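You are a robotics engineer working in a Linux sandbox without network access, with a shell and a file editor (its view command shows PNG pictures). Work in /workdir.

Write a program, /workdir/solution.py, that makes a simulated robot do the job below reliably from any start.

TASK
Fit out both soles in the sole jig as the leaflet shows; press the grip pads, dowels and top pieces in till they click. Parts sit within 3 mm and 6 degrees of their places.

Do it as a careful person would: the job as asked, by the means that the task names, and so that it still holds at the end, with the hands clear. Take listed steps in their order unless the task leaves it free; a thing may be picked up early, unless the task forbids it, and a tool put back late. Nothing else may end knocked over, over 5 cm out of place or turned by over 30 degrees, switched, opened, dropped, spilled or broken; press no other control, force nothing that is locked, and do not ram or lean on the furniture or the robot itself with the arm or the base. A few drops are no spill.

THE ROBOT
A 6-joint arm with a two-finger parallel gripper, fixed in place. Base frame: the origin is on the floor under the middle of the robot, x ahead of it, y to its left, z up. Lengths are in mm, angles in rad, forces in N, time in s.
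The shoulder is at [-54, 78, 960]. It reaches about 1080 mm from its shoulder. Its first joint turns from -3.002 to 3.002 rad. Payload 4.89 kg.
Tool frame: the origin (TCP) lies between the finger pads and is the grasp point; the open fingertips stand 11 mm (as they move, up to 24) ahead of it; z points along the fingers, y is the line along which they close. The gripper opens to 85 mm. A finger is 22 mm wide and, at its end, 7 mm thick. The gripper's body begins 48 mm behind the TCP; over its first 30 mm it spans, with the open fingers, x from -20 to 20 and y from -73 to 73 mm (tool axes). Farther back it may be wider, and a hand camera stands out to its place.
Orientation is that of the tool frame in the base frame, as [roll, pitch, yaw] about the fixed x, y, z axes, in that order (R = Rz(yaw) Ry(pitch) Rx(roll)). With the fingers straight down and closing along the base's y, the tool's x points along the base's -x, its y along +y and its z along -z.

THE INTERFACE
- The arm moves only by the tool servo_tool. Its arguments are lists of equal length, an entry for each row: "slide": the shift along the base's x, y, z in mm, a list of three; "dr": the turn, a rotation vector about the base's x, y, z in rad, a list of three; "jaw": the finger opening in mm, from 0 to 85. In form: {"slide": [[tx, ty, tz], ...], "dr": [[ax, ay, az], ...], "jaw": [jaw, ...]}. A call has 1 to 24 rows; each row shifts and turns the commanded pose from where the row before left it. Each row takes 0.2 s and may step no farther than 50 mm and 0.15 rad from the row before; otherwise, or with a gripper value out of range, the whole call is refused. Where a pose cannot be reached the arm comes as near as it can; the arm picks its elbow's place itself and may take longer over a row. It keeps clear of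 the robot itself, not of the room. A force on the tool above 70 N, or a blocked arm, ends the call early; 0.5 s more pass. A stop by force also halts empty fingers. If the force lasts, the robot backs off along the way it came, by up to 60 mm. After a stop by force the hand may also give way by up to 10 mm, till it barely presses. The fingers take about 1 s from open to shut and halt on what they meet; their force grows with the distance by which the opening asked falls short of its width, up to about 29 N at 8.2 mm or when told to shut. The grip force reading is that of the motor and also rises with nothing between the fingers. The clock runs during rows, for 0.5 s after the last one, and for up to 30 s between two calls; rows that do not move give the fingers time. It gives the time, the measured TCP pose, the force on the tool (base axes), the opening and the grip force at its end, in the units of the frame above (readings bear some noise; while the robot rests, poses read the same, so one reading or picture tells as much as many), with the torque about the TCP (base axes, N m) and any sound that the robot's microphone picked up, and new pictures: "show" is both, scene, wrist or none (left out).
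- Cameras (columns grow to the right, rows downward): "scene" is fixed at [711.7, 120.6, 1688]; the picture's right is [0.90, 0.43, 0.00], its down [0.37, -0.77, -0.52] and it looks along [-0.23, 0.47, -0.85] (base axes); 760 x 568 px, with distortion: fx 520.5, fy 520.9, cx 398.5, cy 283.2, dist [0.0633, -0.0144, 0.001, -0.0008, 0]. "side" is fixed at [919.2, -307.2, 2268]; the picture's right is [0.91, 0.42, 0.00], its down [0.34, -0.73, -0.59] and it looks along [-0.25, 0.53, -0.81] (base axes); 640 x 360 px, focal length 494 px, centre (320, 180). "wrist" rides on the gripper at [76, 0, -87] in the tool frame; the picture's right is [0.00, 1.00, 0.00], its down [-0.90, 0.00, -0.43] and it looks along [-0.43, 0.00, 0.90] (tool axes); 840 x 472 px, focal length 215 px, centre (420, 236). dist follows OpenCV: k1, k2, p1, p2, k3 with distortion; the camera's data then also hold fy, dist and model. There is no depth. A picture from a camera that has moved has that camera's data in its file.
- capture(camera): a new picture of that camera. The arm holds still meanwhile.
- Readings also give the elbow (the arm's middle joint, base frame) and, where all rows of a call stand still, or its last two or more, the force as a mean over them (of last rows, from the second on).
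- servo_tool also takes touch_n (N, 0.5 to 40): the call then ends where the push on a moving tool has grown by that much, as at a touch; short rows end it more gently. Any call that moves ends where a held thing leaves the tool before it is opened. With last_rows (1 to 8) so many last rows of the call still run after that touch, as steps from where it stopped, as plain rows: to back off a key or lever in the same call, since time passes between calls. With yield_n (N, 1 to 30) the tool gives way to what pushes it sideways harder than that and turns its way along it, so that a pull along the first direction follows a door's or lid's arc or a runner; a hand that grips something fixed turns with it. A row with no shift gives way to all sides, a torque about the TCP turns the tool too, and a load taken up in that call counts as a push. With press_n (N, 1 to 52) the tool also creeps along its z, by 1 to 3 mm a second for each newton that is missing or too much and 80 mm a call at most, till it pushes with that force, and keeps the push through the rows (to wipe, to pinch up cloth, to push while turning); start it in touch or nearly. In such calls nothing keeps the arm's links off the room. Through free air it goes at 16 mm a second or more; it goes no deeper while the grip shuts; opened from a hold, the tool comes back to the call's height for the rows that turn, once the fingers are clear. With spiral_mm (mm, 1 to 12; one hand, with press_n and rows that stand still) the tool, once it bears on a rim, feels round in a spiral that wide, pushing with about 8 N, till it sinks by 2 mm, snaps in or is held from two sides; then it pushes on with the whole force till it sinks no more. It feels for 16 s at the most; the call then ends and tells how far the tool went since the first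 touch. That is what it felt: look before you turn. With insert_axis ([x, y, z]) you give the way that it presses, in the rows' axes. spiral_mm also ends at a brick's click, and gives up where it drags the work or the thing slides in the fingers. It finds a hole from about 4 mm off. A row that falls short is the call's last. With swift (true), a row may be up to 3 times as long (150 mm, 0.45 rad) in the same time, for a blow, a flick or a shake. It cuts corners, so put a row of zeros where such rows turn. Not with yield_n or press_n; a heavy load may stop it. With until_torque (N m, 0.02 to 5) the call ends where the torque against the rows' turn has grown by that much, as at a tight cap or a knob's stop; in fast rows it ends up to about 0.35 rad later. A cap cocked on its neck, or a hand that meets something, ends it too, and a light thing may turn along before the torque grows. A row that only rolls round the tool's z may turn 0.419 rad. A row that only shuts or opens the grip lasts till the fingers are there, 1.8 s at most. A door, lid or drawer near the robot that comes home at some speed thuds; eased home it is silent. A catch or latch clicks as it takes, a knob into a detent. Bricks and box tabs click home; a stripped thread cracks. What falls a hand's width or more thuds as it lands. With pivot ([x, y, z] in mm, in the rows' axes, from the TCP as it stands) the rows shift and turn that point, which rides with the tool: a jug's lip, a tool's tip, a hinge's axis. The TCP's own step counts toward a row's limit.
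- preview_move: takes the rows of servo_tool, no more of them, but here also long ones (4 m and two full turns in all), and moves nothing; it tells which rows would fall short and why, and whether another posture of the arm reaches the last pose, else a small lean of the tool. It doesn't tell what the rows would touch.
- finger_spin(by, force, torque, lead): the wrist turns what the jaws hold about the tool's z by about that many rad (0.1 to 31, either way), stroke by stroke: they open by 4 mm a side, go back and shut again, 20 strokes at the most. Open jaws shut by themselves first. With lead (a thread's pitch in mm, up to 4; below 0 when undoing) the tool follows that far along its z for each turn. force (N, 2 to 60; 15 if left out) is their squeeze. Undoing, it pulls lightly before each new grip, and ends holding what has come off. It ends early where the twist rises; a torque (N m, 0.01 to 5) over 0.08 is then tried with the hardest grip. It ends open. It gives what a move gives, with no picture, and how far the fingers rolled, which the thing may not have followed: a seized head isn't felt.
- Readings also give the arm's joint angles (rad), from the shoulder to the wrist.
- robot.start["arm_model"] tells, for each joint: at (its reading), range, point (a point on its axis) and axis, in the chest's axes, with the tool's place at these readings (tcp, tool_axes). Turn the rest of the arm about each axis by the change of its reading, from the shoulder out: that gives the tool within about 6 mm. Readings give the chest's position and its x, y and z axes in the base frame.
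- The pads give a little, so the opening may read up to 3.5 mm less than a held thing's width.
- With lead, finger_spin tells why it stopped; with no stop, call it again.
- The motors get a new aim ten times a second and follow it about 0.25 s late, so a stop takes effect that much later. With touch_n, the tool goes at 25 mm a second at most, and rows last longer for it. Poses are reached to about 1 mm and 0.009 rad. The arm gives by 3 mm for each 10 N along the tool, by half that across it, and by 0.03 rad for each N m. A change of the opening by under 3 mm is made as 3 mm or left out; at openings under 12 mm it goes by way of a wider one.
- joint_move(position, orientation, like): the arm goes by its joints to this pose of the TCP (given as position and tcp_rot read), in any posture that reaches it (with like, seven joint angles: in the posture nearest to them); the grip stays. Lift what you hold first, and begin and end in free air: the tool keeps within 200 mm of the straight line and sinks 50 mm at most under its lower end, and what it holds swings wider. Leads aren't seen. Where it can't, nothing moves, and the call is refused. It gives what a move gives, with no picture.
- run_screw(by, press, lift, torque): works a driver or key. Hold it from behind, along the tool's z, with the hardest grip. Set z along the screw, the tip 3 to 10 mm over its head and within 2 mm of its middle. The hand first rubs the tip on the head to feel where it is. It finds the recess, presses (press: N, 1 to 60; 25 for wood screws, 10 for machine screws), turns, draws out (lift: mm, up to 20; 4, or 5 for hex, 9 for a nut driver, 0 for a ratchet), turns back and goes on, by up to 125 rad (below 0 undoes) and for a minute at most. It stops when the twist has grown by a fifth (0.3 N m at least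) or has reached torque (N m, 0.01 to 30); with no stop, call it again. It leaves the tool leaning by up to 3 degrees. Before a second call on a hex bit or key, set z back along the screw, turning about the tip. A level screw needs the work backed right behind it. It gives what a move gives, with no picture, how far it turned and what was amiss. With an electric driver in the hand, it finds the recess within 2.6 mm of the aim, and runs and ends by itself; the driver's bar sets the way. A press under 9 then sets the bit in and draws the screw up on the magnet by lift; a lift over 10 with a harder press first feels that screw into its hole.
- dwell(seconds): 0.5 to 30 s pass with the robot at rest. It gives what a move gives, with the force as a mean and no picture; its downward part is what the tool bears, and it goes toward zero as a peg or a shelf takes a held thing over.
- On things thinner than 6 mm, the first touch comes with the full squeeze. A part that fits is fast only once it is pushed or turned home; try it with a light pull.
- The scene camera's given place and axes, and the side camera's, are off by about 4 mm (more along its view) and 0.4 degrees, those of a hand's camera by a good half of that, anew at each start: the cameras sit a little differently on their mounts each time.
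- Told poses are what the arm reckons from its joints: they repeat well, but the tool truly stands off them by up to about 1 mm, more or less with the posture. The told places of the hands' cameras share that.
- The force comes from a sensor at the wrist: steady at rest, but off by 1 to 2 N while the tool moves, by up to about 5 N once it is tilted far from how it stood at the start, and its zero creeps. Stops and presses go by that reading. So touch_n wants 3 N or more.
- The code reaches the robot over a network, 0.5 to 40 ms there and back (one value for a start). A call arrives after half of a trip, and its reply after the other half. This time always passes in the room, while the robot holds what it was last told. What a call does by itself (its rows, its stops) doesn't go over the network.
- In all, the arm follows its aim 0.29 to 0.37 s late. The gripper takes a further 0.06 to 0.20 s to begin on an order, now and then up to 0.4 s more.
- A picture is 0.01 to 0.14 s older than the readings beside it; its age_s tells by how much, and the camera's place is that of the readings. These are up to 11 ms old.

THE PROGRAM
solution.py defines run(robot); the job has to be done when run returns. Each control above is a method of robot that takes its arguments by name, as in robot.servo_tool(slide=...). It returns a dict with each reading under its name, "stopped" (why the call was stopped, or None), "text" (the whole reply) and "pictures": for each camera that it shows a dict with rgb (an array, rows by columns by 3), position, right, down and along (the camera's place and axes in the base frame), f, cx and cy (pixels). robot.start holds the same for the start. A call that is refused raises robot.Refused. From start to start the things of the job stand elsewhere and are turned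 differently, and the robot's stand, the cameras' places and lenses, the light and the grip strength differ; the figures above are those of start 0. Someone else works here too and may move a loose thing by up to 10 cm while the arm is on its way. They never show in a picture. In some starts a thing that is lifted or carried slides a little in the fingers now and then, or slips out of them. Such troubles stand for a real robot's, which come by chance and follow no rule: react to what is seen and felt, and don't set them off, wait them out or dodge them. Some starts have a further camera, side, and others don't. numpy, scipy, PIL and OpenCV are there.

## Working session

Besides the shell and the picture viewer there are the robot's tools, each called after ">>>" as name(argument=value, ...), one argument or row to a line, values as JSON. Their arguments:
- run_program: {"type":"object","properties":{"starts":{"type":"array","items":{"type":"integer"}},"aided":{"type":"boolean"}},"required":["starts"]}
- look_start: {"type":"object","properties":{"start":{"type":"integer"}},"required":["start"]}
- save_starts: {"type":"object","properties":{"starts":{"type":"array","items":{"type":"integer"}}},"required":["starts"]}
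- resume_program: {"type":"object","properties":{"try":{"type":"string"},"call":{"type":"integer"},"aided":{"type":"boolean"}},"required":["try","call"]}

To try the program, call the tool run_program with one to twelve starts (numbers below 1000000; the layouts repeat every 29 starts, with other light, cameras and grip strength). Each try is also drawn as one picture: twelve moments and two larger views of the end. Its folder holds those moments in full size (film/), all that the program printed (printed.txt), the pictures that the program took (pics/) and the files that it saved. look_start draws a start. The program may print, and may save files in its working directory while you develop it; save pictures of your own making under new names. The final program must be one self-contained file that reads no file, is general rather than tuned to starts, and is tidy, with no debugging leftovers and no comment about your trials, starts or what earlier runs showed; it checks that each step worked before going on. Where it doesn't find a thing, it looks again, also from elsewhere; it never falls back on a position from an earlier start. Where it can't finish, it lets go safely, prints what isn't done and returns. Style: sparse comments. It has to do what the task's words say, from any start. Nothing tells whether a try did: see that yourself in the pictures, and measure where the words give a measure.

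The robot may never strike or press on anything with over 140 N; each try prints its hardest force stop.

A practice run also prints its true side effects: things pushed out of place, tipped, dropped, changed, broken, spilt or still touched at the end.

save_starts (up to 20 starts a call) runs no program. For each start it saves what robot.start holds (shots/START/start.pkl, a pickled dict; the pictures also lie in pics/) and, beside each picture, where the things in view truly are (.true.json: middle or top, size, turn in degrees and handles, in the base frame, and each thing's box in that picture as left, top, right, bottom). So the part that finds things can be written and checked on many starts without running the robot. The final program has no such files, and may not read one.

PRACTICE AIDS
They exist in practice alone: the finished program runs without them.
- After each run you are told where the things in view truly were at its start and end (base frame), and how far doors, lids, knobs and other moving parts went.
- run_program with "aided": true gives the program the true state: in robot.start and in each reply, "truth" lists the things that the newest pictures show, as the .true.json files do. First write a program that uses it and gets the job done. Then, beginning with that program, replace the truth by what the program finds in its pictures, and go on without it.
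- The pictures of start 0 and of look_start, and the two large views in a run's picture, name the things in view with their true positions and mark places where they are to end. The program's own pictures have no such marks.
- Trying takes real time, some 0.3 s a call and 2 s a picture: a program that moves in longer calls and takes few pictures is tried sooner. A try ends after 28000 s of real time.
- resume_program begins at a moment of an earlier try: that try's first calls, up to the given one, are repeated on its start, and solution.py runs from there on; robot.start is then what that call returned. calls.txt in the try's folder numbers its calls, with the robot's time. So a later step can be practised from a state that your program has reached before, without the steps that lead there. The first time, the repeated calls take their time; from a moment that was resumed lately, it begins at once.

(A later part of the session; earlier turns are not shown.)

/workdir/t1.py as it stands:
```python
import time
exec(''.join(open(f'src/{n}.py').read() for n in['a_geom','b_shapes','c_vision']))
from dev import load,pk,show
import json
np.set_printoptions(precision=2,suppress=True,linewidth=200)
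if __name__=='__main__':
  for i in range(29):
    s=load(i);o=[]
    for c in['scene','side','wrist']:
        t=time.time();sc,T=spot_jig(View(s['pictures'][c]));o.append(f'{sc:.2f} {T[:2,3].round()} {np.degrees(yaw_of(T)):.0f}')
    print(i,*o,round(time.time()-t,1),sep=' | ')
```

```bash
cd /workdir; cat src/e_job.py
```

```text
# ---------------------------------------------------------------- the leaflet

class Step:
    """One part and its seat on a sole. Heights are of the part's top, over the top of a sole in the jig."""

    def __init__(self, shape, side, seat, stored, entry, depth, grips):
        self.shape, self.side, self.seat = shape, side, flat(*seat)
        self.stored, self.entry = stored, entry  # as laid out; when it first meets its seat
        self.depth, self.grips = depth, grips  # fingertips under its top; (x, turn, width) of its grips
        self.is_sole, self.is_dowel = shape is SOLES[side], shape is DOWEL
        self.is_rubber = shape in (PAD, TOP)
        self.clicks = self.is_rubber or self.is_dowel
        self.height = 12 if shape is PAD else shape.thick
        self.name = shape.name if self.is_sole else f"{shape.name} on the {SOLES[side].name}"


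def leaflet():
    sides, across = (LEFT, RIGHT), np.pi / 2
    steps = [Step(SOLES[s], s, (0, 0, 0), 0, 8, 16, [(-30, 0, 54)]) for s in sides]
    steps += [Step(PAD, s, (PAD_X, s * PAD_Y, 6), -6, 12, 5, [(0, 0, 50)]) for s in sides]
    steps += [Step(DOWEL, s, (x, 0, 22), 5, 29, 11, [(0, 0, 8), (0, across, 8)]) for s in sides for x in DOWEL_X]
    for layer, lift in enumerate((DARK, PALE, TAN), 1):
        steps += [Step(lift, s, (HEEL_X, 0, 6 * layer), -6, 28, 5, [(6, 0, 56), (0, across, 63)]) for s in sides]
    return steps + [Step(TOP, s, (HEEL_X, 0, 27), -3, 31, 7.3, [(4, 0, 54), (0, across, 62)]) for s in sides]


# ---------------------------------------------------------------- grasp planning

class Relief:
    """Height map of what is known to stand round a point."""

    HALF = 220

    def __init__(self, centre, floor, things):
        self.origin = centre[:2] - self.HALF
        self.map = np.full((2 * self.HALF, 2 * self.HALF), floor, np.float32)
        for outline, T in sorted(things, key=lambda thing: thing[1][2, 3]):
            polygon = outline @ T[:2, :2].T + T[:2, 3] - self.origin
            cv2.fillPoly(self.map, [np.round(polygon).astype(np.int32)], float(max(T[2, 3], floor)))
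        self.map = cv2.dilate(self.map, np.ones((3, 3), np.uint8))

    def clearance(self, points):
        x, y = np.clip(np.round(points[:, :2] - self.origin).astype(int), 0, 2 * self.HALF - 1).T
        return float((points[:, 2] - self.map[y, x]).min())


def gripper_points(*openings):
    """Points all over the gripper and its camera, in the tool frame."""
    blocks = [block((55, 97), (-45, 45), (-110, -70)), block((-42, 42), (-42, 42), (-70, -170))]
    for opening in openings:
        blocks += gripper_blocks(opening)
    points = []
    for corners in blocks:
        a, b = np.triu_indices(len(corners), 1)
        points += [corners[a] * t + corners[b] * (1 - t) for t in np.linspace(0, 1, 7)]
    return np.vstack(points)


# ---------------------------------------------------------------- the job

ALL_ROUND = np.radians(np.arange(0, 360, 10))
NEARLY = np.radians(np.arange(-10, 11, 2))
SLIDE = (20, 20, 0, 0, 0, 0)
LEANS = [np.zeros(3)] + [tilt * np.array([np.cos(a), np.sin(a), 0]) for tilt in (0.35, 0.7)
                         for a in np.radians(np.arange(0, 360, 45))]


class Job:
    def __init__(self, robot):
        self.robot, self.hand = robot, Hand(robot)
        self.mount = inv(self.hand.tool) @ View(robot.start["pictures"]["wrist"]).camera
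        self.level = BENCH_Z + 32  # top of a sole in the jig
        self.jig = self.white = None
        self.todo, self.done = leaflet(), []
        self.soles, self.leads, self.stands = {}, {}, []

    # ------------------------------------------------------------ looking

    @property
    def cruise(self):
        return self.level + 78

    def look(self):
        tool = self.hand.tool
        view = View(self.robot.capture(camera="wrist")["pictures"]["wrist"], tool @ self.mount)
        view.hide_gripper(tool, self.hand.opening)
        return view

    def look_down(self, point, rise=0.0, turn=0.0):
        """A picture with the camera straight above a point."""
        T = hand_down((0, 0, 0), yaw_of(self.jig) + turn)
        T = at_height(shifted(T, point - (T @ self.mount)[:3, 3]), self.cruise + rise)
        self.hand.travel(self.hand.within_reach(T), self.cruise)
        return self.look()

    def match(self, view, shape, plane, half, step, yaws, count=1):
        return candidates(view, shape, plane, half, step, yaws,
                          lambda rgb: likeness(rgb, self.white, shape.colour), count)

    def resolve(self, views, shape, planes, half, yaws, sigma=LOOSE):
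        """The best pose of a flat part near one of these planes, and its share of agreeing edges."""
        best = (planes[0], 0.0)
        for plane in planes:
            score, T = self.match(views[0], shape, plane, half, 1.5, yaws)[0]
            if score > 0.2:
                best = max(best, fit(views, shape, T, sigma, (6, 4, 3, 2, 1.5, 1.5)), key=lambda found: found[1])
            if best[1] > 0.93:
                break
        return best

    # ------------------------------------------------------------ the jig

    def find_jig(self):
        hand = self.hand
        pictures, home = self.robot.start["pictures"].values(), hand.tool
        for swing in (0.5, -0.5, 1.0, -1.0, None):
            score, self.jig = max((spot_jig(View(p)) for p in pictures), key=lambda found: found[0])
            if score > 0.3:
                view = self.look_down(apply(self.jig, (-30, 0, 0)), rise=60)
                score, self.jig = candidates(view, JIG, self.jig, 120, 2, np.r_[NEARLY, NEARLY + np.pi], blueness)[0]
                if score > 0.55:
                    return view
            if swing is not None:
                hand.travel(flat(yaw=swing) @ home, home[2, 3])
                pictures = [self.robot.capture(camera=c)["pictures"][c] for c in ("scene", "wrist")]
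        raise Trouble("the jig was not found")

    def set_up(self):
        """Find the jig, feel its height, and calibrate the hand camera on its rests."""
        hand = self.hand
        view = self.find_jig()
        rgb, seen = view.plan(self.jig @ flat(z=-20), 220, 4)
        brightness = rgb[seen].sum(axis=1)
        self.white = np.median(rgb[seen][brightness > np.percentile(brightness, 60)], axis=0)
        shots = [(view, hand.tool)]
        for x, y, turn in ((-10, 40, -1.3), (-40, -130, 0), (-40, 130, 0), (-10, -40, 1.3)):
            shots.append((self.look_down(apply(self.jig, (x, y, 0)), turn=turn), hand.tool))
        hand.jaw = 20
        hand.travel(self.jig @ hand_down((-87, -NEST_Y, 36), 0), self.cruise)
        if not hand.push(-UP * 22, 3, 0.95):
            raise Trouble("the jig's rests were not felt")
        hand.rest()
        rests = hand.tool[2, 3] - tip_reach(hand.opening)
        self.level = rests + 10
        m0 = self.mount  #dbg
        self.mount, self.jig, share = calibrate(shots, self.mount, at_height(self.jig, rests))
        d = inv(m0) @ self.mount; self.robot.note('jig', desc(self.jig), share, 'level', self.level, 'mount', d[:3, 3], Rot.from_matrix(d[:3, :3]).as_rotvec() * 1e3, self.white)  #dbg
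        if share < 0.5:
            raise Trouble("the jig could not be measured")

    def nest(self, side):
        return at_height(self.jig @ flat(0, side * NEST_Y), self.level)

    def seat(self, step):
        return (self.nest(step.side) if step.is_sole else self.soles[step.side]) @ step.seat

    def fitted(self, which=lambda step: True):
        return [(step.shape, self.seat(step)) for step in self.done if which(step)]

    def tallest(self):
        return self.level + max([5] + [step.seat[2, 3] for step in self.done])

    def obstacles(self, near):
        """Outlines with their poses: the jig, what is fitted, and the parts and stands on the board."""
        things = [(box(0, 0, 290, 270), at_height(self.jig, self.level - 25.5))]
        things += [(outline, self.jig) for outline in JIG.outlines]
        things += [(circle(x, side * y, 4), self.nest(side) @ flat(z=-2)) for side in SOLES for x, y in NEST_PINS]
        loose = [(shape, T) for shape, leads in self.leads.items() for T in leads if shape not in SOLES.values()]
        things += [(shape.outlines[0], T) for shape, T in self.fitted() + loose
                   if np.linalg.norm(T[:3, 3] - near) > 12 or T[2, 3] < near[2] - 5]
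        return things + [(box(0, 0, 30, 30), T) for T in self.stands]

    # ------------------------------------------------------------ finding a part

    def overview(self, spot):
        self.hand.jaw = 85
        return self.look_down(spot - 90 * self.jig[:3, 0], rise=110)

    def survey(self, spot, step):
        """Note where the parts lie that are laid out round a spot."""
        view = self.overview(spot).without(self.fitted())
        for other in {s.shape: s for s in self.todo if s.is_sole == step.is_sole}.values():
            plane = flat(spot[0], spot[1], self.level + other.stored)
            yaws, pitch, count = ([0], 1.0, 4) if other.is_dowel else (ALL_ROUND, 2.5, 2)
            found = self.match(view, other.shape, plane, 220, pitch, yaws, count)
            self.robot.note('survey', other.shape.name, [(round(s, 2), T[:2, 3].round().tolist()) for s, T in found])  #dbg
            self.leads[other.shape] = [T for score, T in found if score > 0.3]

    def inspect(self, step, lead):
        """The exact pose of a part that is laid out near the lead, or None."""
        for _ in range(3):
            self.hand.jaw = step.grips[0][2] + 16
            view = self.look_down(apply(lead, (-55 * step.is_sole, 0, 0))).without(self.fitted())
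            if step.is_dowel:
                score, T = self.match(view, DOWEL, lead, 15, 0.5, [0])[0]
                T, share = fit([view], RACKED_DOWEL, flat(*T[:3, 3], yaw_of(self.jig)), SLIDE)
            else:
                score, T = self.match(view, step.shape, lead, 20, 2, ALL_ROUND)[0]
                score, T = self.match(view, step.shape, T, 6, 1, NEARLY)[0]
                T, share = fit([view], step.shape, T)
            self.robot.note('inspect', step.shape.name, score, desc(T), share)  #dbg
            if score < 0.25 or share < 0.75 or (step.is_sole and fit([view], SOLES[-step.side], T)[1] > share):
                return None
            if np.linalg.norm(T[:2, 3] - lead[:2, 3]) < 25:
                return T
            lead = T

    def examine(self, step, spot):
        """The pose of a part that lies anyhow near a spot, from three pictures, or None."""
        shape = LYING_DOWEL if step.is_dowel else step.shape
        self.hand.jaw = 85
        back = 30 * step.is_sole
        views = [self.look_down(spot + self.jig[:3, :3] @ (x - back, y, 0), rise=15 + 2 * back)
                 for x, y in ((-10, 0), (-45, 45), (-45, -45))]
        views = [view.without(self.alike(step)) for view in views]
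        plane = flat(spot[0], spot[1], self.level - 10)
        found = [self.match(view, shape, plane, 30, 1.5, ALL_ROUND)[0] for view in views]
        centre = triangulate(views, [T[:3, 3] for _, T in found])
        centre[2] = np.clip(centre[2], self.level - 28, self.level + 35)
        views = [view.without(self.fitted(lambda s: self.seat(s)[2, 3] > centre[2] + 6)) for view in views]
        if step.is_dowel:
            lying = flat(*(centre + UP * 4), yaw_of(found[0][1])) @ END_OF_LYING
            guesses = [(DOWEL, lying), (DOWEL, flat(*(centre + UP * 14))), (RACKED_DOWEL, flat(*(centre + UP * 10)))]
            T, share = max((fit(views, peg, T, (20, 20, 20, 0.3, 0.3, 0), (6, 4, 3, 2, 1.5, 1.5))
                            for peg, T in guesses), key=lambda found: found[1])
        else:
            T, share = self.resolve(views, shape, [pose(centre, lean) for lean in LEANS], 15, ALL_ROUND)
        self.robot.note('examine', step.shape.name, [round(s, 2) for s, _ in found], centre, desc(T), share, 'in jig', (inv(self.jig) @ T)[:3, 3])  #dbg
        if share < 0.55 or (step.is_sole and fit(views, SOLES[-step.side], T, LOOSE)[1] > share):
            return None
        return T

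    def alike(self, step):
        """Fitted parts that could be taken for this one."""
        return self.fitted(lambda s: s.shape is step.shape or (s.is_sole and (step.is_sole or step.is_dowel)))

    def hunt(self, step, spot):
        """Look round a spot for a part that is not where it was laid out."""
        shape = LYING_DOWEL if step.is_dowel else step.shape
        view = self.overview(spot).without(self.alike(step))
        plane = flat(spot[0], spot[1], self.level - 14)
        found = self.match(view, shape, plane, 220, 1.5 if step.is_dowel else 2.5, ALL_ROUND, 6)
        self.robot.note('hunt', [(round(s, 2), (inv(self.jig) @ T)[:2, 3].round().tolist()) for s, T in found])  #dbg
        known = [T[:2, 3] for T in self.leads.get(step.shape, []) if not step.is_sole]
        places = [T[:3, 3] for score, T in found
                  if score > 0.22 and all(np.linalg.norm(T[:2, 3] - p) > 18 for p in known)]
        for place in places[:3]:
            T = self.examine(step, place)
            if T is not None:
                return T

    def locate(self, step, lost_at):
        """The part's pose, and whether it is still as it was laid out."""
        if lost_at is not None:
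            T = self.hunt(step, lost_at)
            if T is not None:
                return T, False
        side = 310 if step.is_sole else -310
        for spot in (None, (-20, side, 0), (70, side, 0), (-20, -side, 0)):
            if spot is not None:
                self.survey(apply(self.jig, spot), step)
            while self.leads.get(step.shape):
                T = self.inspect(step, self.leads[step.shape].pop(0))
                if T is not None:
                    return T, True
        for x, y in itertools.product((-60, 80), (side, 0, -side)):
            T = self.hunt(step, apply(self.jig, (x, y, 0)))
            if T is not None:
                return T, False
        raise GiveUp("it was not found")

    # ------------------------------------------------------------ picking

    def seat_for(self, step, hold):
        """The seat, turned to suit the hand where the part's symmetry leaves a choice."""
        seat = self.seat(step)
        tool = seat @ inv(hold)
        if step.is_dowel:
            leaning = tool[2, 2] > -0.9
            return seat @ flat(yaw=yaw_of(seat) - leaning * step.side * np.pi / 2 - heading(tool))
        if step.shape is PAD and np.cos(heading(tool) - yaw_of(seat)) < 0:
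            return seat @ flat(yaw=np.pi)
        return seat

    def grasps(self, step, T):
        """Every way to take the part: (cost, tool pose, width, depth, least depth, the part's pose)."""
        if step.is_dowel and abs(T[2, 2]) < 0.7:
            middle = T @ flat(z=-14.5)
            for end in (1, -1):
                x = end * T[:3, 2]
                y = unit(np.cross(UP, x))
                frame = middle.copy()
                frame[:3, :3] = np.c_[x, y, np.cross(x, y)]
                frame = frame @ flat(z=4)
                tool = frame @ hand_down((1, 0, 11 * np.sin(0.75) - 7.4), 0, -0.75) @ flat(z=-tip_reach(8))
                yield 0, tool, 8, 7.4, 5.5, frame @ END_OF_LYING
            return
        if step.is_dowel and T[2, 2] < 0:
            T = T @ pose((0, 0, -29), (np.pi, 0, 0))
        for (x, turn, width), flip, offset, pitch in itertools.product(
                step.grips, (0, np.pi), (0,) if step.is_dowel else (0, 7, -7, 14, -14),
                (0, 0.1, 0.2, 0.3, 0.4, 0.5, 0.6, -0.2, -0.4)):
            tip = (offset, 0, 11 * abs(np.sin(pitch)) - step.depth)
            tool = T @ flat(x, yaw=turn + flip) @ hand_down(tip, 0, pitch) @ flat(z=-tip_reach(width))
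            cost = abs(pitch) * (1 if step.is_sole else 4) + abs(offset) / 12 + turn / 2
            yield cost, tool, width, step.depth, 0.55 * step.depth, T

    def plan_grasp(self, step, T, failed):
        hand = self.hand
        floor = self.level - 32 if step.is_sole else apply(T, step.shape.corners())[:, 2].min()
        relief = Relief(T[:3, 3], floor, self.obstacles(T[:3, 3]))
        outlines, plans = {}, []
        for cost, tool, width, depth, least, part in self.grasps(step, T):
            at_seat = self.seat_for(step, inv(tool) @ part) @ inv(part) @ tool
            turns = [abs(hand.wrist_turn(t)) for t in (tool, at_seat)]
            if max(turns) > 2.85 or min(hand.spare_reach(shifted(t, UP * 35)) for t in (tool, at_seat)) < 3:
                continue
            cost += 0.1 * sum(turns) + 0.1 * np.sin(heading(tool) - yaw_of(self.jig)) + 2 * (1 + tool[2, 2])
            cost += 1.5 * sum(np.allclose(tool[:3, :3], t[:3, :3], atol=0.2) for t in failed)
            for margin, price in ((16, 0), (7, 0.4)):
                if (width, margin) not in outlines:
                    outlines[width, margin] = gripper_points(width, width + margin)
                rise = max(0.0, 0.6 - relief.clearance(apply(tool, outlines[width, margin])))
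                if depth - rise >= least:
                    plans.append((cost + price + 3 * rise / depth, shifted(tool, UP * rise), width, margin, part))
        if not plans:
            raise Trouble("there is no room for the fingers")
        self.robot.note('plan', *[(round(p[0], 2), desc(inv(p[4]) @ p[1]), p[2], p[3]) for p in [min(plans, key=lambda plan: plan[0])]]) if min(p[0] for p in plans) > .3 else 0  #dbg
        return min(plans, key=lambda plan: plan[0])[1:]

    def pick(self, step, T, laid_out, failed):
        """Take the part. Gives its pose in the tool frame."""
        hand = self.hand
        grasp, width, margin, T = self.plan_grasp(step, T, failed)
        tips = apply(grasp, (0, 0, tip_reach(width)))[2]
        way = grasp[:3, 2] * (max(self.tallest(), T[2, 3]) + 6 - tips) / -grasp[2, 2]
        hand.jaw = width + margin
        hand.travel(shifted(grasp, -way), self.cruise)
        if laid_out:
            seen, share = fit([self.look()], RACKED_DOWEL if step.is_dowel else step.shape, T,
                              SLIDE if step.is_dowel else LYING)
            self.robot.note('pregrasp', desc(inv(T) @ seen), share)  #dbg
            if share < 0.55 or np.linalg.norm(seen[:3, 3] - T[:3, 3]) > 2.5:
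                self.leads, self.stands = {}, []
                raise Trouble("it has been moved")
        failed.append(grasp)
        hand.line_up(shifted(grasp, -way))
        way = way + UP * (grasp[2, 3] - hand.tool[2, 3] - way[2])
        if hand.push(way, 5, 5) and hand.tool[2, 3] > grasp[2, 3] + 1.5:
            raise Trouble("the fingers met something")
        hand.rest(1)
        if not -5.5 * step.is_rubber - 2.5 < hand.grip(0) - width < 2.5:
            raise Trouble("the grip missed")
        if laid_out and not (step.is_sole or step.is_dowel):
            self.stands.append(at_height(T, self.level - 12))
        self.robot.note('hold', (inv(grasp) @ hand.tool)[:3, 3])  #dbg
        return inv(hand.tool) @ T

    # ------------------------------------------------------------ fitting

    def still_held(self, width):
        if abs(self.hand.opening - width) > 5.5:
            raise Trouble("it slipped out")

    def sight(self, step, hold):
        """Measure how the part sits in the fingers."""
        hand = self.hand
        view, expected = self.look(), hand.tool @ hold
        axis = int(abs(hold[1, 1]) > 0.7)
        shape = HELD_DOWEL if step.is_dowel else step.shape
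        if step.is_rubber:
            shape = shape.squeezed(axis, hand.opening)
        T, share = fit([view], shape, expected, SLIDE if step.is_dowel else LYING)
        self.robot.note('held', desc(inv(expected) @ T), share)  #dbg
        if step.is_dowel:
            if share < 0.6:
                T, share = fit([view], shape, expected, (20, 20, 3, 0, 0, 0), (12, 8, 4, 2, 1.5))
        else:
            leans = [expected @ pose(turn=np.eye(3)[axis] * a) for a in (0, 0.17, -0.17, 0.35, -0.35, 0.55, -0.55)]
            slid = fit([view], shape, T, LOOSE) if share > 0.8 else self.resolve([view], shape, leans, 20, NEARLY)
            self.robot.note('loose', desc(inv(expected) @ slid[0]), slid[1])  #dbg
            if slid[1] > share + 0.08:
                T, share = slid
        if share < 0.45:
            raise Trouble("it lies askew in the fingers")
        return inv(hand.tool) @ T

    def gap(self, step, hold):
        """How far the held part is above its seat."""
        self.robot.note('err', desc(inv(self.seat_for(step, hold)) @ self.hand.tool @ hold))  #dbg
        return (self.hand.tool @ hold)[2, 3] - self.seat(step)[2, 3]

    def insert(self, step, hold):
        """Carry the part to its seat and set it in."""
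        hand = self.hand
        width, clicks, rim = hand.opening, hand.clicks, step.entry - step.seat[2, 3]
        for trial in range(3):
            carry = max(self.tallest() + step.height, self.level + step.entry) + (25 if step.is_sole else 8)
            hover = at_height(self.seat_for(step, hold), carry) @ inv(hold)
            lowest = apply(hand.tool @ hold, step.shape.corners())[:, 2].min()
            swing = 25 * (hover[2, :3] @ hand.tool[2, :3] < 0.98)
            hand.travel(hover, max(hover[2, 3], hand.tool[2, 3] + self.tallest() + 8 - lowest) + swing)
            self.still_held(width)
            hold = self.sight(step, hold)
            start = shifted(self.seat_for(step, hold), UP * (rim + 3)) @ inv(hold)
            hand.go(start)
            hand.line_up(start, apply(hold, (0, 0, -step.height)))
            self.still_held(width)
            self.gap(step, hold)  #dbg
            hand.push(-UP * (rim + 6), 5)
            hand.rest(1)
            self.still_held(width)
            gap = self.gap(step, hold)
            if trial and gap > rim - 1:
                hand.rest(24, press_n=12, spiral_mm=5, insert_axis=[0, 0, -1])
                self.still_held(width)
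                gap = self.gap(step, hold)
            if gap < rim - (0.6 if step.is_dowel else 2.5) or step.shape is TOP or hand.clicks > clicks:
                break
            if step.is_dowel:
                sight_line = (hand.tool @ hold)[:3, 3] - (hand.tool @ self.mount)[:3, 3]
                hold = inv(hand.tool) @ shifted(hand.tool @ hold, sight_line * (rim - gap) / sight_line[2])
        if step.clicks and hand.clicks == clicks:
            hand.push(-UP * (13 if step.is_dowel else 18), 26)
            self.gap(step, hold)  #dbg
        self.let_go(width + 14)

    def let_go(self, jaw):
        hand = self.hand
        if hand.force[2] > 3:
            hand.send([np.r_[UP * hand.force[2] / 2.2, 0, 0, 0]])
        hand.grip(jaw)
        hand.go(shifted(hand.tool, -hand.tool[:3, 2] * 25), settle=0)

    def press(self, step, force):
        """Press on the part with the fingertips. Gives how far it then stands above its seat."""
        hand = self.hand
        hand.jaw = 0 if step.is_dowel else 20
        seat = self.seat(step) @ flat(-30 * step.is_sole)
        above = step.entry - step.seat[2, 3] + 5
        start = seat @ hand_down((0, 0, tip_reach(hand.jaw) + above), 0)
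        hand.travel(start, self.cruise)
        hand.line_up(start)
        hand.push(-UP * (above + 4), 4)
        hand.push(-UP * min(force / 1.6, 30), force)
        gap = hand.tool[2, 3] - tip_reach(hand.jaw) - seat[2, 3]
        self.robot.note('pressed', gap)  #dbg
        hand.send([np.r_[UP * 25, 0, 0, 0]])
        return gap

    def check(self, step):
        """How far the part stands above its seat; raises if it is not seen there."""
        seat = self.seat(step)
        view = self.look_down(apply(seat, (-55 * step.is_sole, 0, 0)))
        if step.clicks:
            bare = view.without([(step.shape, seat)] + self.fitted(lambda s: not s.is_sole))
            sole, share = fit([bare], SOLES[step.side], self.soles[step.side], LYING, (2, 1.5))
            self.robot.note('sole', desc(inv(self.soles[step.side]) @ sole), share)  #dbg
            if share > 0.7 and step.shape is not TOP:
                self.soles[step.side] = sole
        if step.is_dowel:
            return 0.0
        T, share = fit([view], step.shape, seat, LEVEL)
        off = inv(seat) @ T
        score = self.match(view, step.shape, T, 2, 1, [0])[0][0]
        self.robot.note('check', score, desc(off), share)  #dbg
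        if share < 0.55 or score < 0.3 or np.hypot(*off[:2, 3]) > 2.2 or abs(yaw_of(off)) > 0.08:
            raise Trouble("it is not on its seat")
        if step.is_sole:
            self.soles[step.side] = at_height(T, self.level)
        return off[2, 3]

    def finish(self, step, clicks):
        """Make sure that a part that has been let go on its seat is home."""
        hand = self.hand
        proud = self.check(step)
        if step.clicks:
            for force in (32, 40):
                if hand.clicks > clicks:
                    return
                proud = self.press(step, force)
            if hand.clicks == clicks and abs(proud) > 0.6:
                raise Trouble("it did not click")
        elif proud > 2:
            self.press(step, 10)
            if self.check(step) > 2:
                raise Trouble("it does not lie flat")

    def on_seat(self, step, T):
        off = inv(self.seat(step)) @ T
        turn = 0 if step.is_dowel else np.sin(yaw_of(off)) if step.shape is PAD else yaw_of(off)
        rim = step.entry - step.seat[2, 3]
        return np.hypot(*off[:2, 3]) < 1.5 and abs(turn) < 0.05 and tilt_of(off) < 0.12 and off[2, 3] < rim - 1.5

    def put_down(self):
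        """Lay whatever is in the fingers on the bench in front of the jig, and draw back."""
        hand = self.hand
        if hand.jaw == 0 and hand.opening > 2 and hand.reply["grasp_force"] > 10:
            spot = apply(self.jig, (-185, 0, 0))
            tool = hand.tool
            hand.travel(pose((spot[0], spot[1], self.cruise - 20)) @ pose(-tool[:3, 3]) @ tool, self.cruise + 20)
            hand.push(-UP * 80, 4, 3.4)
        self.let_go(hand.opening + 8 if hand.jaw == 0 else hand.jaw)

    def fit_part(self, step):
        hand = self.hand
        lost_at, failed, clicks = None, [], hand.clicks
        for _ in range(8):
            try:
                T, laid_out = self.locate(step, lost_at)
                if not laid_out:
                    lost_at = T[:3, 3]
                if laid_out or not self.on_seat(step, T) or len(failed) > 3:
                    self.insert(step, self.pick(step, T, laid_out, failed))
                self.finish(step, clicks)
                return
            except Trouble as trouble:
                print(f"{step.name}: {trouble}; trying again")
                self.robot.note('TROUBLE', str(trouble))  #dbg
                self.put_down()
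                if failed:
                    lost_at = apply(hand.tool, (0, 0, 45))
        raise GiveUp("it would not go in")

    def work(self):
        self.set_up()
        while self.todo:
            self.robot.note('=====', self.todo[0].name); self.robot.step(self)  #dbg
            self.fit_part(self.todo[0])
            self.done.append(self.todo.pop(0))

    def withdraw(self):
        hand = self.hand
        hand.jaw = 85
        hand.go(hand.within_reach(at_height(hand.tool, max(hand.tool[2, 3], self.cruise + 120))))


def run(robot):
    robot = Logged(robot)  #dbg
    job = Job(robot)
    try:
        job.work()
    except (GiveUp, Trouble, robot.Refused) as reason:
        print(f"Stopped: {reason}. Not done: {'; '.join(step.name for step in job.todo)}")
    finally:  #dbg
        robot.save()  #dbg
    job.withdraw()
```

```bash
cd /workdir; cat src/log.py; cat sm.py; cat lg.sh; cat off.py; cat dev.py; ls runs; ls runs/012_start2
```

```text
import pickle,time as _t
class Logged:
    def __init__(s,robot):
        s._r=robot;s.start=robot.start;s.Refused=robot.Refused;s.rec=[];s.f=open('log.txt','w');s.n=0
    def __getattr__(s,name):
        def call(**k):
            o=getattr(s._r,name)(**k);s.n+=1
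            r={a:b for a,b in o.items() if a!='pictures'}
            r['pictures']={c:{a:b for a,b in p.items() if a!='rgb'} for c,p in o.get('pictures',{}).items()}
            s.rec.append((name,k,r))
            if name=='capture': s.f.write(f"{s.n} capture {k}\n")
            else:
                std=('time_s','position','tcp_rot','ft_force','ft_torque','gripper_width','grasp_force','joint','elbow','chest')
                extra=[l for l in o['text'].split('\n') if not l.startswith(std)]
                d=np.sum(k['slide'],0).round(1).tolist() if 'slide' in k else ''
                opt={a:b for a,b in k.items() if a not in('slide','dr','jaw','show')}
                s.f.write(f"{s.n} t{o.get('time_s')} {len(k.get('slide',[]))}r {d} j{k.get('jaw',[''])[-1]} {opt or ''} -> {o.get('position')} F{o.get('ft_force')} w{o.get('gripper_width')} g{o.get('grasp_force')} {' / '.join(extra)}\n")
            s.f.flush();return o
        return call
    def step(s,job): s.job=job
    def note(s,*a):
        s.f.write('   # '+' '.join(str(np.round(x,2)) if isinstance(x,(float,np.ndarray)) else str(x) for x in a)+'\n');s.f.flush()
    def save(s): pickle.dump((s.rec,{a:b for a,b in s.start.items() if a!='pictures'}),open('rec.pkl','wb'))
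def desc(T): return f'{T[:3,3].round(2).tolist()} yaw {np.degrees(yaw_of(T)):.2f} tilt {np.degrees(T[:3,2][:2]).round(2).tolist()}'
np.set_printoptions(precision=2,suppress=True,linewidth=200)
import sys,re
# compact per-step summary of a run log
for d in sys.argv[1:]:
    print('##',d,end='')
    for l in open(d+'/log.txt'):
        if l.startswith('   #'):
            l=l[5:].strip()
            if l.startswith('survey'): continue
            if l.startswith('====='): print('\n'+l[6:].replace(' on the','').replace(' sole',''),end=':');continue
            l=re.sub(r'(-?\d+\.\d\d+)',lambda m:('%.1f'%float(m.group(1))) if abs(float(m.group(1)))>1 or m.start()<len(l)-5 else '%.2f'%float(m.group(1)),l)
            l=l.replace(' tilt [0.0, 0.0]','').replace('-0.0','0').replace('0.0,','0,').replace(', ',',').replace(' yaw ',' y').replace(' tilt ',' t')
            if l.startswith('inspect'): l='ins '+re.search(r' (\d\.\d+) \[',l).group(1)+' '+l.split()[-1]
            print(' |',l,end='')
        else:
            if 'heard' in l: print(' <'+re.search(r'heard: [^/\n]*',l).group(0)+'>',end='')
            if 'left the tool' in l: print(' <LEFT call %s>'%l.split()[0],end='')
    print()
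d=${1:-$(ls -d runs/* | tail -1)}
grep -v capture $d/log.txt | sed -e 's/F\[[^]]*\] \(w[0-9.]* g[0-9.-]*\) mean force: /\1 M/' -e 's/; the commanded pose now lies.*got//' -e 's/the force on the tool changed by as much as was asked/touch/' -e "s/{'touch_n': /T/"
from t1 import *
import glob
def desc(T): return f'{T[:3,3].round(2).tolist()} yaw {np.degrees(yaw_of(T)):.2f} tilt {np.degrees(T[:3,2][:2]).round(2).tolist()}'
def toolof(r):
    T=pose(r['position']);T[:3,:3]=Rot.from_euler('xyz',r['tcp_rot']).as_matrix();return T
def shots(d):
    rec,start=pk(d+'/rec.pkl')[:2];files=sorted(glob.glob(d+'/pics/*_wrist.png'),key=lambda f:int(f.split('/')[-1].split('_')[0]))
    caps=[];last=start
    for n,(name,k,r) in enumerate(rec,1):
        if name=='capture':
            if k['camera']=='wrist': caps.append((n,r['pictures']['wrist'],last))
        else: last=r
    files=files[len(files)-len(caps):];out=[]
    for f,(n,p,r) in zip(files,caps):
        out.append(dict(n=n,f=f,p=p,tool=toolof(r),w=r['gripper_width']))
    return out
def view(s,mount):
    p=dict(s['p']);p['rgb']=cv2.imread(s['f'])[...,::-1];v=View(p,s['tool']@mount);v.hide_gripper(s['tool'],s['w']);return v
def nominal(d):
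    i=int(d.split('start')[-1]);s=load(i%29);return inv(toolof(s))@View(s['pictures']['wrist']).camera
def over(v,shape,T,r=1.5,k=6,half=30,walls=True):
    c=v.project(apply(T,(0,0,-shape.thick/2))[None])[0].round().astype(int)-half
    im=cv2.warpAffine(v.image*(.6+.4*v.clear[...,None]),np.array([[k,0,-k*c[0]],[0,k,-k*c[1]]],float),(2*half*k,2*half*k),flags=cv2.INTER_CUBIC)
    im=np.clip(im*1.3,0,255).astype(np.uint8).copy()
    P,uv,n,_=match_edges(v,shape,T,r,walls)
    for a in v.project(apply(T,shape.contour(v,T,r,walls)[0])): cv2.circle(im,tuple(((a-c)*k).round().astype(int).tolist()),1,(0,255,0),-1)
    for a in uv: cv2.circle(im,tuple(((a-c)*k).round().astype(int).tolist()),1,(255,0,255),-1)
    return im
import re
def notes(d):
    out=[];n=0
    for l in open(d+'/log.txt'):
        if l.startswith('   #'): out.append((n,l[5:].strip()))
        else: n=int(l.split()[0])
    return out
def parse(l):
    m=re.search(r'\[([-\d.]+), ([-\d.]+), ([-\d.]+)\] yaw ([-\d.]+)',l);x,y,z,a=map(float,m.groups());return flat(x,y,z,np.radians(a))
def setup(d):
    S=shots(d);M0=nominal(d);l=[l for n,l in notes(d) if l.startswith('jig')][0];lev=float(re.search(r'level ([\d.]+)',l).group(1))
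    M,J,q=calibrate([(view(s,M0),s['tool']) for s in S[:5]],M0,at_height(parse(l),lev-10))
    white=np.array(re.findall(r'\[([^\]]*)\]',l)[-1].split(),float)
    return {s['n']:s for s in S},M,J,white
import pickle, json, numpy as np, cv2
def load(i): return pickle.load(open(f'/workdir/shots/{i}/start.pkl','rb'))
def ray(p,uv):
    uv=np.array(uv,float).reshape(-1,2)
    K=np.array([[p['f'],0,p['cx']],[0,p.get('fy',p['f']),p['cy']],[0,0,1]])
    d=np.array(p.get('dist',np.zeros(5)),float)
    n=cv2.undistortPoints(uv.reshape(-1,1,2),K,d).reshape(-1,2)
    return n[:,:1]*np.array(p['right'])+n[:,1:]*np.array(p['down'])+np.array(p['along'])
def onz(p,uv,z):
    r=ray(p,uv); o=np.array(p['position'])
    return o+r*((z-o[2])/r[:,2])[:,None]
def tri(ps,uvs):
    A=np.zeros((3,3));b=np.zeros(3)
    for p,uv in zip(ps,uvs):
        r=ray(p,uv)[0];r/=np.linalg.norm(r);M=np.eye(3)-np.outer(r,r);A+=M;b+=M@np.array(p['position'])
    return np.linalg.solve(A,b)
def pic(path):
    p=json.load(open(path+'.json'));p['rgb']=cv2.imread(path+'.png')[...,::-1].copy()
    for k in ['position','right','down','along']: p[k]=np.array(p[k])
    return p
def proj(p,P):
    P=np.asarray(P,float); d=P-np.array(p['position'])
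    x=d@np.array(p['right']);y=d@np.array(p['down']);z=d@np.array(p['along'])
    z=np.maximum(z,1e-3);x=x/z;y=y/z
    if 'dist' in p:
        k1,k2,p1,p2,k3=p['dist'];r2=x*x+y*y;g=1+k1*r2+k2*r2*r2+k3*r2**3
        x,y=x*g+2*p1*x*y+p2*(r2+2*x*x),y*g+p1*(r2+2*y*y)+2*p2*x*y
    return np.stack([p['f']*x+p['cx'],p.get('fy',p['f'])*y+p['cy']],-1)
def ortho(p,c,yaw,z,W,H,s,grid=0):
    # picture: up = yaw direction (u), right = -v
    u=np.array([np.cos(yaw),np.sin(yaw),0]);v=np.array([-np.sin(yaw),np.cos(yaw),0])
    jj,ii=np.meshgrid(np.arange(int(W*s)),np.arange(int(H*s)))
    P=np.array([c[0],c[1],z])+(H/2-ii/s)[...,None]*u+(W/2-jj/s)[...,None]*v
    uv=proj(p,P).astype(np.float32)
    im=cv2.remap(p['rgb'],uv[...,0],uv[...,1],cv2.INTER_CUBIC)
    if grid:
        o=im.copy()
        for a in np.arange(-(H//2//grid)*grid,H/2,grid):
            y=int((H/2-a)*s);cv2.line(o,(0,y),(im.shape[1],y),(0,255,0),1);cv2.putText(im,str(int(a)),(0,y),0,.4,(255,255,0),1)
        for a in np.arange(-(W//2//grid)*grid,W/2,grid):
            x=int((W/2-a)*s);cv2.line(o,(x,0),(x,im.shape[0]),(0,255,0),1);cv2.putText(im,str(int(a)),(x,10),0,.4,(255,255,0),1)
        im=cv2.addWeighted(im,.8,o,.2,0)
    return im
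def pk(path): return pickle.load(open(path,'rb'))
def show(im,name='a'): cv2.imwrite(f'/workdir/v/{name}.png',np.ascontiguousarray(im[...,::-1]))
003_start0
004_start0
005_start0
006_start0
007_start1
008_start0
009_start0
010_start0
011_start1
011_start2
011_start3
011_start4
012_start2
calls.txt
film
film.png
log.txt
pics
printed.txt
rec.pkl
solution.py
```

View /workdir/start0/pics/000_scene.png

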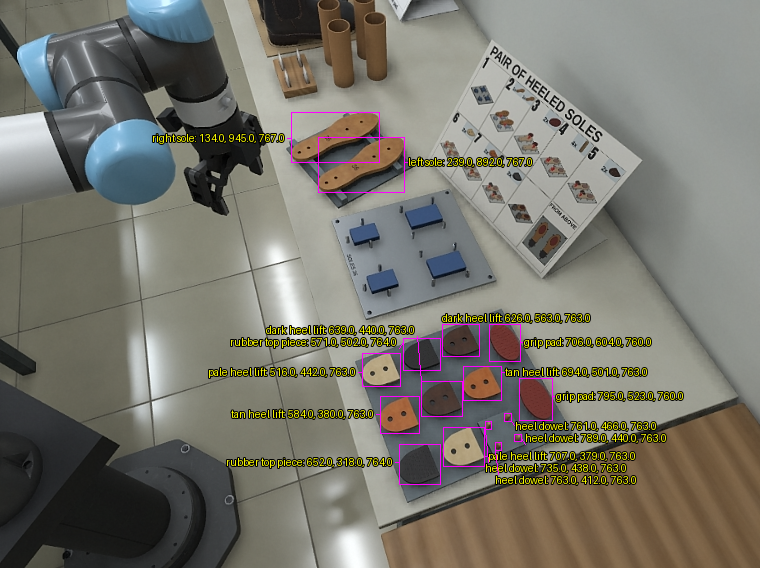

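```bash
cd /workdir; sh lg.sh runs/012_start2 > /tmp/l.txt; grep -n "left the tool" /tmp/l.txt | cut -c1-60; awk '/===== grip pad on the left/,/===== grip pad on the right/' /tmp/l.txt | cut -c1-230
```

```text
78:64 t94.4 15r [-296.8, 193.7, 31.0] j0.0  -> [643.2, 613.8
96:82 t118.4 16r [-271.2, 179.6, 31.3] j0.0  -> [641.0, 613.
380:306 t418.9 10r [-291.5, 97.8, 42.0] j0.0  -> [538.0, 519
   # ===== grip pad on the left sole
52 t78.1 11r [134.0, -211.4, 110.1] j85.0  -> [639.3, 420.9, 961.3] w84.8 g0.0 M[-0.12, -0.03, -0.5]
   # survey grip pad [(0.85, [731.0, 554.0]), (0.75, [816.0, 472.0])]
   # survey dowel [(0.49, [780.0, 363.0]), (0.46, [751.0, 389.0]), (0.45, [779.0, 416.0]), (0.45, [805.0, 389.0])]
   # survey dark lift [(0.74, [651.0, 517.0]), (0.72, [661.0, 394.0])]
   # survey pale lift [(0.82, [538.0, 399.0]), (0.79, [726.0, 332.0])]
   # survey tan lift [(0.74, [603.0, 337.0]), (0.7, [716.0, 454.0])]
   # survey top piece [(0.72, [596.0, 457.0]), (0.67, [668.0, 274.0])]
54 t81.4 9r [117.1, 163.4, -109.9] j66.0  -> [756.6, 583.4, 851.4] w66.0 g0.1 M[0.17, 0.15, -0.08]
   # inspect grip pad 0.86 [732.05, 555.84, 767.39] yaw 136.30 tilt [0.0, 0.0] 1.0
56 t85.4 16r [-24.6, -27.6, -46.6] j66.0  -> [732.4, 556.6, 804.2] w66.0 g0.0 M[-0.16, 0.09, -0.02]
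   # pregrasp [-0.01, -0.55, 0.0] yaw -0.19 tilt [0.0, 0.0] 1.0
58 t86.5 2r [-0.3, -0.6, 0.5] j66.0  -> [732.5, 555.5, 805.8] F[-0.6, 0.0, -0.2] w66.0 g0.2 
59 t87.5 2r [-0.4, 0.3, -0.8] j66.0  -> [731.4, 556.7, 804.3] F[-0.2, -0.3, 0.2] w66.0 g0.1 
60 t88.5 2r [0.5, -0.7, 0.4] j66.0  -> [732.3, 555.7, 804.4] F[0.0, 0.1, -0.5] w66.0 g0.0 
61 t90.2 5r [0.0, -0.0, -21.6] j66.0 T5} -> [732.0, 555.9, 783.8] F[0.0, 0.0, 0.2] w66.0 g0.1 
62 t91.0 1r [0.0, 0.0, 0.0] j66.0  -> [732.0, 555.9, 783.8] w66.0 g0.0 M[-0.12, -0.04, 0.26]
63 t93.0 2r [0.0, 0.0, 0.0] j0.0  -> [732.0, 555.9, 784.2] w46.5 g27.3 M[-0.37, -0.3, 1.71]
   # hold [ 0.08  0.01 -1.38]
64 t94.4 15r [-296.8, 193.7, 31.0] j0.0  -> [643.2, 613.8, 814.8] F[0.1, -0.4, 0.0] w16.5 g1.5 stopped in row 5: the held thing left the tool; the commanded pose is now the measured one
   # TROUBLE a move was stopped
65 t96.0 2r [0.0, 0.0, 0.0] j24.5  -> [643.0, 614.0, 814.8] w24.8 g0.1 M[0.05, -0.4, -0.32]
66 t96.8 1r [-0.1, 0.1, 25.0] j24.5  -> [642.9, 613.9, 839.7] F[-0.5, -0.1, -0.6] w24.8 g0.0 
67 t100.1 13r [-8.8, -9.1, 121.7] j85.0  -> [633.9, 605.5, 961.5] w85.2 g0.0 M[-0.04, -0.08, -0.27]
   # hunt [(0.9, [133.0, -404.0]), (0.85, [126.0, -259.0]), (0.17, [246.0, -36.0]), (0.14, [247.0, -319.0]), (0.14, [128.0, -299.0]), (0.13, [144.0, -443.0])]
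69 t102.5 8r [108.2, -7.6, -95.1] j85.0  -> [742.3, 597.7, 866.4] w85.2 g0.0 M[-0.22, 0.04, -0.18]
71 t103.8 3r [-35.7, 25.8, -0.0] j85.0  -> [706.1, 623.4, 866.0] w85.2 g0.0 M[-0.35, 0.15, -0.43]
73 t105.4 5r [64.1, -63.6, 0.4] j85.0  -> [771.1, 560.3, 866.8] w85.2 g0.1 M[-0.35, -0.34, 0.02]
   # examine grip pad [0.81, 0.79, 0.79] [713.83 567.89 758.78] [709.94, 568.92, 767.54] yaw 140.64 tilt [-14.94, 7.12] 1.0 in jig [ 122.41 -254.51    4.16]
75 t109.5 15r [-71.1, 13.3, -62.9] j66.0  -> [699.2, 573.3, 804.2] w66.5 g0.0 M[0.22, -0.17, -0.16]
76 t110.5 2r [0.7, 0.3, -0.2] j66.0  -> [700.1, 573.0, 804.2] F[-0.2, -0.6, -0.5] w66.5 g0.1 
77 t111.5 2r [-0.1, 0.5, -0.2] j66.0  -> [699.3, 574.3, 803.1] F[-0.1, -0.4, -0.1] w66.5 g0.0 
78 t112.6 2r [0.6, -0.5, 0.7] j66.0  -> [700.3, 573.3, 804.5] F[0.1, -0.3, -0.6] w66.5 g0.0 
79 t114.2 5r [5.9, -2.8, -22.2] j66.0 T5} -> [706.6, 570.8, 782.0] F[-0.3, 0.3, -0.3] w66.5 g0.0 
80 t115.0 1r [0.0, 0.0, 0.0] j66.0  -> [706.6, 570.8, 782.2] w66.5 g0.0 M[-0.14, -0.12, -0.3]
81 t116.8 2r [0.0, 0.0, 0.0] j0.0  -> [706.6, 570.8, 782.9] w46.5 g27.5 M[-0.16, -0.09, -0.03]
   # hold [-0.7   0.43 -0.37]
82 t118.4 16r [-271.2, 179.6, 31.3] j0.0  -> [641.0, 613.3, 843.1] F[-0.3, -0.1, -0.7] w3.5 g1.7 stopped in row 5: the held thing left the tool; the commanded pose is now the measured one
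   # TROUBLE a move was stopped
83 t119.8 2r [0.0, 0.0, 0.0] j11.5  -> [641.2, 613.0, 843.2] w12.0 g0.0 M[0.03, -0.42, -0.31]
84 t120.6 1r [-5.5, 1.5, 24.3] j11.5  -> [635.8, 614.4, 867.6] F[-0.4, -0.6, -0.8] w12.0 g0.1 
85 t124.0 14r [0.9, -11.6, 93.8] j85.0  -> [636.4, 602.6, 961.0] w84.8 g0.1 M[-0.2, 0.19, -0.32]
   # hunt [(0.89, [134.0, -403.0]), (0.85, [127.0, -251.0]), (0.16, [243.0, -32.0]), (0.14, [243.0, -322.0]), (0.13, [136.0, -444.0]), (0.13, [137.0, -290.0])]
87 t126.3 7r [101.0, 0.6, -94.6] j85.0  -> [737.8, 603.3, 866.6] w84.8 g0.2 M[-0.03, 0.26, -0.08]
89 t127.5 3r [-36.0, 25.6, -0.2] j85.0  -> [701.1, 629.2, 866.7] w84.8 g0.0 M[0.06, 0.23, -0.39]
91 t129.2 5r [64.3, -64.0, -0.3] j85.0  -> [765.4, 564.9, 866.3] w84.8 g0.1 M[-0.03, 0.13, -0.31]
   # examine grip pad [0.79, 0.79, 0.79] [708.44 573.29 765.7 ] [706.21, 574.7, 767.86] yaw 142.93 tilt [-14.51, 6.51] 0.99 in jig [ 123.86 -247.79    4.47]
   # plan (np.float64(0.38), '[-0.0, 0.0, 15.43] yaw 180.00 tilt [0.0, -0.0]', 50, 16)
93 t133.7 17r [-68.7, 14.1, -62.3] j66.0  -> [697.3, 579.4, 804.0] w66.0 g0.2 M[0.09, -0.1, -0.68]
94 t134.7 2r [-0.5, -0.3, 0.0] j66.0  -> [696.1, 579.4, 804.3] F[0.1, -0.2, -0.1] w66.0 g0.0 
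95 t135.7 2r [0.5, -0.3, -0.2] j66.0  -> [696.9, 578.3, 804.2] F[0.0, -0.4, -0.5] w66.0 g0.0 
96 t136.7 2r [-0.2, 0.5, -0.1] j66.0  -> [697.2, 579.3, 804.2] F[0.1, -0.5, -0.2] w66.0 g0.1 
97 t138.4 5r [5.6, -2.5, -21.5] j66.0 T5} -> [702.4, 576.7, 781.9] F[-0.3, -0.4, -0.2] w66.0 g0.1 
98 t139.2 1r [0.0, 0.0, 0.0] j66.0  -> [702.4, 576.8, 782.1] w66.0 g0.2 M[-0.21, -0.37, 0.02]
99 t141.2 2r [0.0, 0.0, 0.0] j0.0  -> [702.2, 576.5, 782.5] w46.5 g27.3 M[-0.26, -0.33, 0.27]
   # hold [-0.16  0.03  0.15]
100 t145.4 18r [-266.9, 173.3, 31.2] j0.0  -> [435.4, 749.3, 813.5] w49.5 g28.9 M[0.08, 0.32, -0.37]
   # held [0.53, 0.43, -0.0] yaw -0.94 tilt [0.0, 0.0] 0.92
   # loose [0.24, 0.43, 0.26] yaw -1.03 tilt [-0.2, -0.08] 0.98
102 t146.5 2r [-0.1, -0.2, -9.8] j0.0  -> [435.6, 749.2, 803.8] F[-0.2, 0.2, 0.2] w50.0 g28.5 
   # err [0.35, -0.22, 9.13] yaw 0.29 tilt [-0.2, 0.29]
103 t148.9 9r [0.0, 0.0, -12.0] j0.0 T5} -> [435.1, 749.4, 796.3] F[0.3, -0.1, 1.2] w50.0 g28.7 stopped in row 9: touch
104 t149.8 1r [0.0, 0.0, 0.0] j0.0  -> [435.1, 749.4, 796.3] w50.0 g28.4 M[-0.04, -0.03, 0.93]
   # err [0.17, 0.39, 1.63] yaw 0.40 tilt [-0.3, -0.12]
105 t152.8 13r [0.0, 0.0, -18.0] j0.0 T26} -> [435.6, 749.5, 794.0] F[0.0, -0.8, 3.4] w50.0 g28.8 heard: snap / stopped in row 13: touch
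   # err [0.57, 0.13, -0.67] yaw 0.29 tilt [-0.24, -0.24]
106 t153.8 1r [0.0, 0.0, 1.5] j0.0  -> [435.5, 749.5, 794.1] F[0.2, 0.5, -1.1] w50.0 g29.0 
107 t155.2 2r [0.0, 0.0, 0.0] j60.5  -> [435.5, 749.7, 794.2] w60.8 g0.2 M[-0.12, 0.22, -0.47]
108 t156.0 1r [0.0, 0.1, 25.0] j60.5  -> [435.4, 749.4, 820.2] F[0.1, -0.1, -0.8] w60.8 g0.1 
109 t157.7 5r [52.6, 51.4, 31.2] j60.5  -> [488.5, 800.9, 850.6] w60.8 g0.1 M[-0.07, 0.12, 0.69]
   # sole [0.24, 0.14, 0.0] yaw 0.08 tilt [0.0, 0.0] 0.89
   # check 0.83 [0.3, 0.29, 0.17] yaw 1.31 tilt [0.0, 0.0] 0.99
   # ===== grip pad on the right sole
```

```bash
cd /workdir; sh lg.sh runs/012_start2 > /tmp/l2.txt; awk '/===== tan lift on the right/,/===== top piece on the left/' /tmp/l2.txt | cut -c1-230
```

```text
   # ===== tan lift on the right sole
296 t407.5 12r [382.8, -190.0, -0.1] j72.0  -> [771.0, 507.9, 851.8] w72.0 g0.1 M[0.61, -0.2, 0.04]
   # inspect tan lift 0.85 [716.78, 453.91, 767.39] yaw 46.23 tilt [0.0, 0.0] 1.0
298 t409.4 5r [-50.1, -49.7, -31.2] j72.0  -> [721.1, 458.8, 820.3] w72.0 g0.0 M[0.36, -0.14, -0.16]
   # pregrasp [0.28, 0.09, 0.0] yaw -0.15 tilt [0.0, 0.0] 0.99
300 t410.5 2r [-0.1, -0.4, 0.3] j72.0  -> [721.1, 458.8, 820.4] F[0.6, -0.4, 0.2] w72.0 g0.1 
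301 t411.5 2r [-0.1, -0.4, 0.2] j72.0  -> [721.1, 458.9, 821.3] F[0.3, -0.2, 0.5] w72.0 g0.0 
302 t412.5 2r [-0.1, -0.5, -0.5] j72.0  -> [720.9, 457.9, 820.4] F[0.3, -0.2, 0.3] w72.0 g0.0 
303 t414.7 8r [0.0, 0.0, -38.8] j72.0 T5} -> [720.3, 458.2, 782.2] F[0.5, -0.1, 0.4] w72.0 g0.0 
304 t415.6 1r [0.0, 0.0, 0.0] j72.0  -> [720.4, 458.2, 782.4] w72.0 g0.1 M[0.46, -0.2, 0.2]
305 t417.2 2r [0.0, 0.0, 0.0] j0.0  -> [720.4, 458.3, 782.5] w55.2 g28.7 M[0.42, -0.21, 0.21]
   # hold [ 0.32  0.42 -0.87]
306 t418.9 10r [-291.5, 97.8, 42.0] j0.0  -> [538.0, 519.8, 824.0] F[0.3, -0.4, -0.1] w5.5 g1.2 stopped in row 6: the held thing left the tool; the commanded pose is now the measured one
   # TROUBLE a move was stopped
307 t420.7 2r [0.0, 0.0, 0.0] j13.5  -> [538.4, 519.6, 823.9] w14.0 g0.0 M[0.5, -0.23, -0.11]
308 t421.5 1r [-0.2, 0.1, 25.0] j13.5  -> [537.9, 519.5, 848.8] F[0.3, -0.2, -0.7] w14.0 g0.1 
309 t423.4 6r [-8.7, -9.0, 112.6] j85.0  -> [529.2, 510.8, 961.5] w84.8 g0.0 M[0.4, -0.24, -0.37]
   # hunt [(0.53, [28.0, -280.0]), (0.14, [97.0, -69.0]), (0.12, [-8.0, -57.0]), (0.12, [102.0, -311.0]), (0.12, [-73.0, 100.0]), (0.11, [3.0, 74.0])]
311 t426.1 10r [179.1, 21.2, -95.1] j85.0  -> [708.0, 532.2, 866.5] w84.8 g0.0 M[0.54, 0.07, -0.27]
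313 t427.6 4r [-56.3, 6.9, -0.1] j85.0  -> [651.6, 538.4, 866.0] w84.8 g0.0 M[0.02, -0.4, 0.01]
315 t429.1 4r [63.7, -62.9, 0.4] j85.0  -> [716.0, 475.3, 866.8] w84.8 g0.2 M[0.35, -0.41, -0.16]
   # examine tan lift [0.7, 0.59, 0.66] [650.92 483.1  773.76] [652.39, 483.07, 771.13] yaw 47.79 tilt [22.97, -5.36] 0.99 in jig [  21.03 -274.59    7.74]
317 t431.9 8r [-38.1, 7.1, -47.9] j72.0  -> [678.0, 482.7, 818.9] w72.0 g0.0 M[0.67, 0.8, 0.81]
318 t434.1 8r [-15.9, 3.7, -36.1] j72.0 T5} -> [662.0, 487.2, 782.3] F[0.2, 0.2, 1.2] w72.0 g0.0 
319 t434.9 1r [0.0, 0.0, 0.0] j72.0  -> [661.9, 487.1, 782.4] w72.0 g0.0 M[0.43, 0.4, 1.28]
320 t437.1 2r [0.0, 0.0, 0.0] j0.0  -> [662.0, 487.1, 782.5] w55.2 g28.8 M[0.47, 0.39, 1.32]
   # hold [-0.78  0.6   0.4 ]
321 t439.9 11r [-232.5, 69.9, 40.7] j0.0  -> [429.2, 557.0, 823.7] w55.2 g29.1 M[0.33, -0.25, -0.51]
   # held [-0.02, 0.57, 0.0] yaw 1.14 tilt [-0.0, 0.0] 0.95
   # loose [0.12, 0.55, -0.25] yaw 1.19 tilt [-0.22, -0.58] 0.95
323 t441.0 2r [0.8, -0.5, -5.5] j0.0  -> [430.2, 557.1, 818.0] F[0.1, 0.1, 0.2] w55.2 g29.0 
   # err [0.51, 0.2, 12.78] yaw 0.46 tilt [0.04, 0.13]
324 t444.0 11r [0.0, 0.0, -16.0] j0.0 T5} -> [430.3, 557.2, 805.2] F[-0.3, -0.4, 0.6] w55.2 g28.5 stopped in row 11: touch
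325 t444.8 1r [0.0, 0.0, 0.0] j0.0  -> [430.5, 557.1, 805.6] w55.2 g28.1 M[0.09, -0.2, 0.72]
   # err [0.77, 0.14, 0.36] yaw -0.05 tilt [-0.14, -0.26]
326 t446.2 2r [0.0, 0.0, 0.0] j69.2  -> [430.5, 557.1, 805.6] w69.2 g0.0 M[0.26, -0.12, 0.35]
327 t447.0 1r [0.1, -0.2, 25.0] j69.2  -> [430.2, 556.7, 830.3] F[0.4, 0.0, -0.4] w69.2 g0.1 
328 t448.6 5r [49.6, 49.8, 21.1] j69.2  -> [479.9, 606.3, 851.1] w69.2 g0.0 M[0.52, 0.02, -0.07]
   # check 0.76 [0.91, -0.42, -0.63] yaw 0.04 tilt [0.0, 0.0] 0.94
   # ===== top piece on the left sole
```

```bash
cd /workdir; for d in runs/011*; do echo $d; cat $d/printed.txt | cut -c1-200 | head -5; grep -c "=====" $d/log.txt; done; sh lg.sh runs/011_start2 | awk '/===== grip pad on the left/,/===== grip pad on the right/' | cut -c1-200 | grep -A4 "# hold"; sed -n 60,66p runs/012_start2/calls.txt | cut -c1-600
```

```text
runs/011_start1
tan lift on the left sole the grip missed
13
runs/011_start2
16
runs/011_start3
right sole the arm met something
2
runs/011_start4
16
60 88.5 s servo_tool
61 90.2 s servo_tool
62 91.0 s servo_tool
63 93.0 s servo_tool
64 94.4 s servo_tool
65 96.0 s servo_tool
66 96.8 s servo_tool
```

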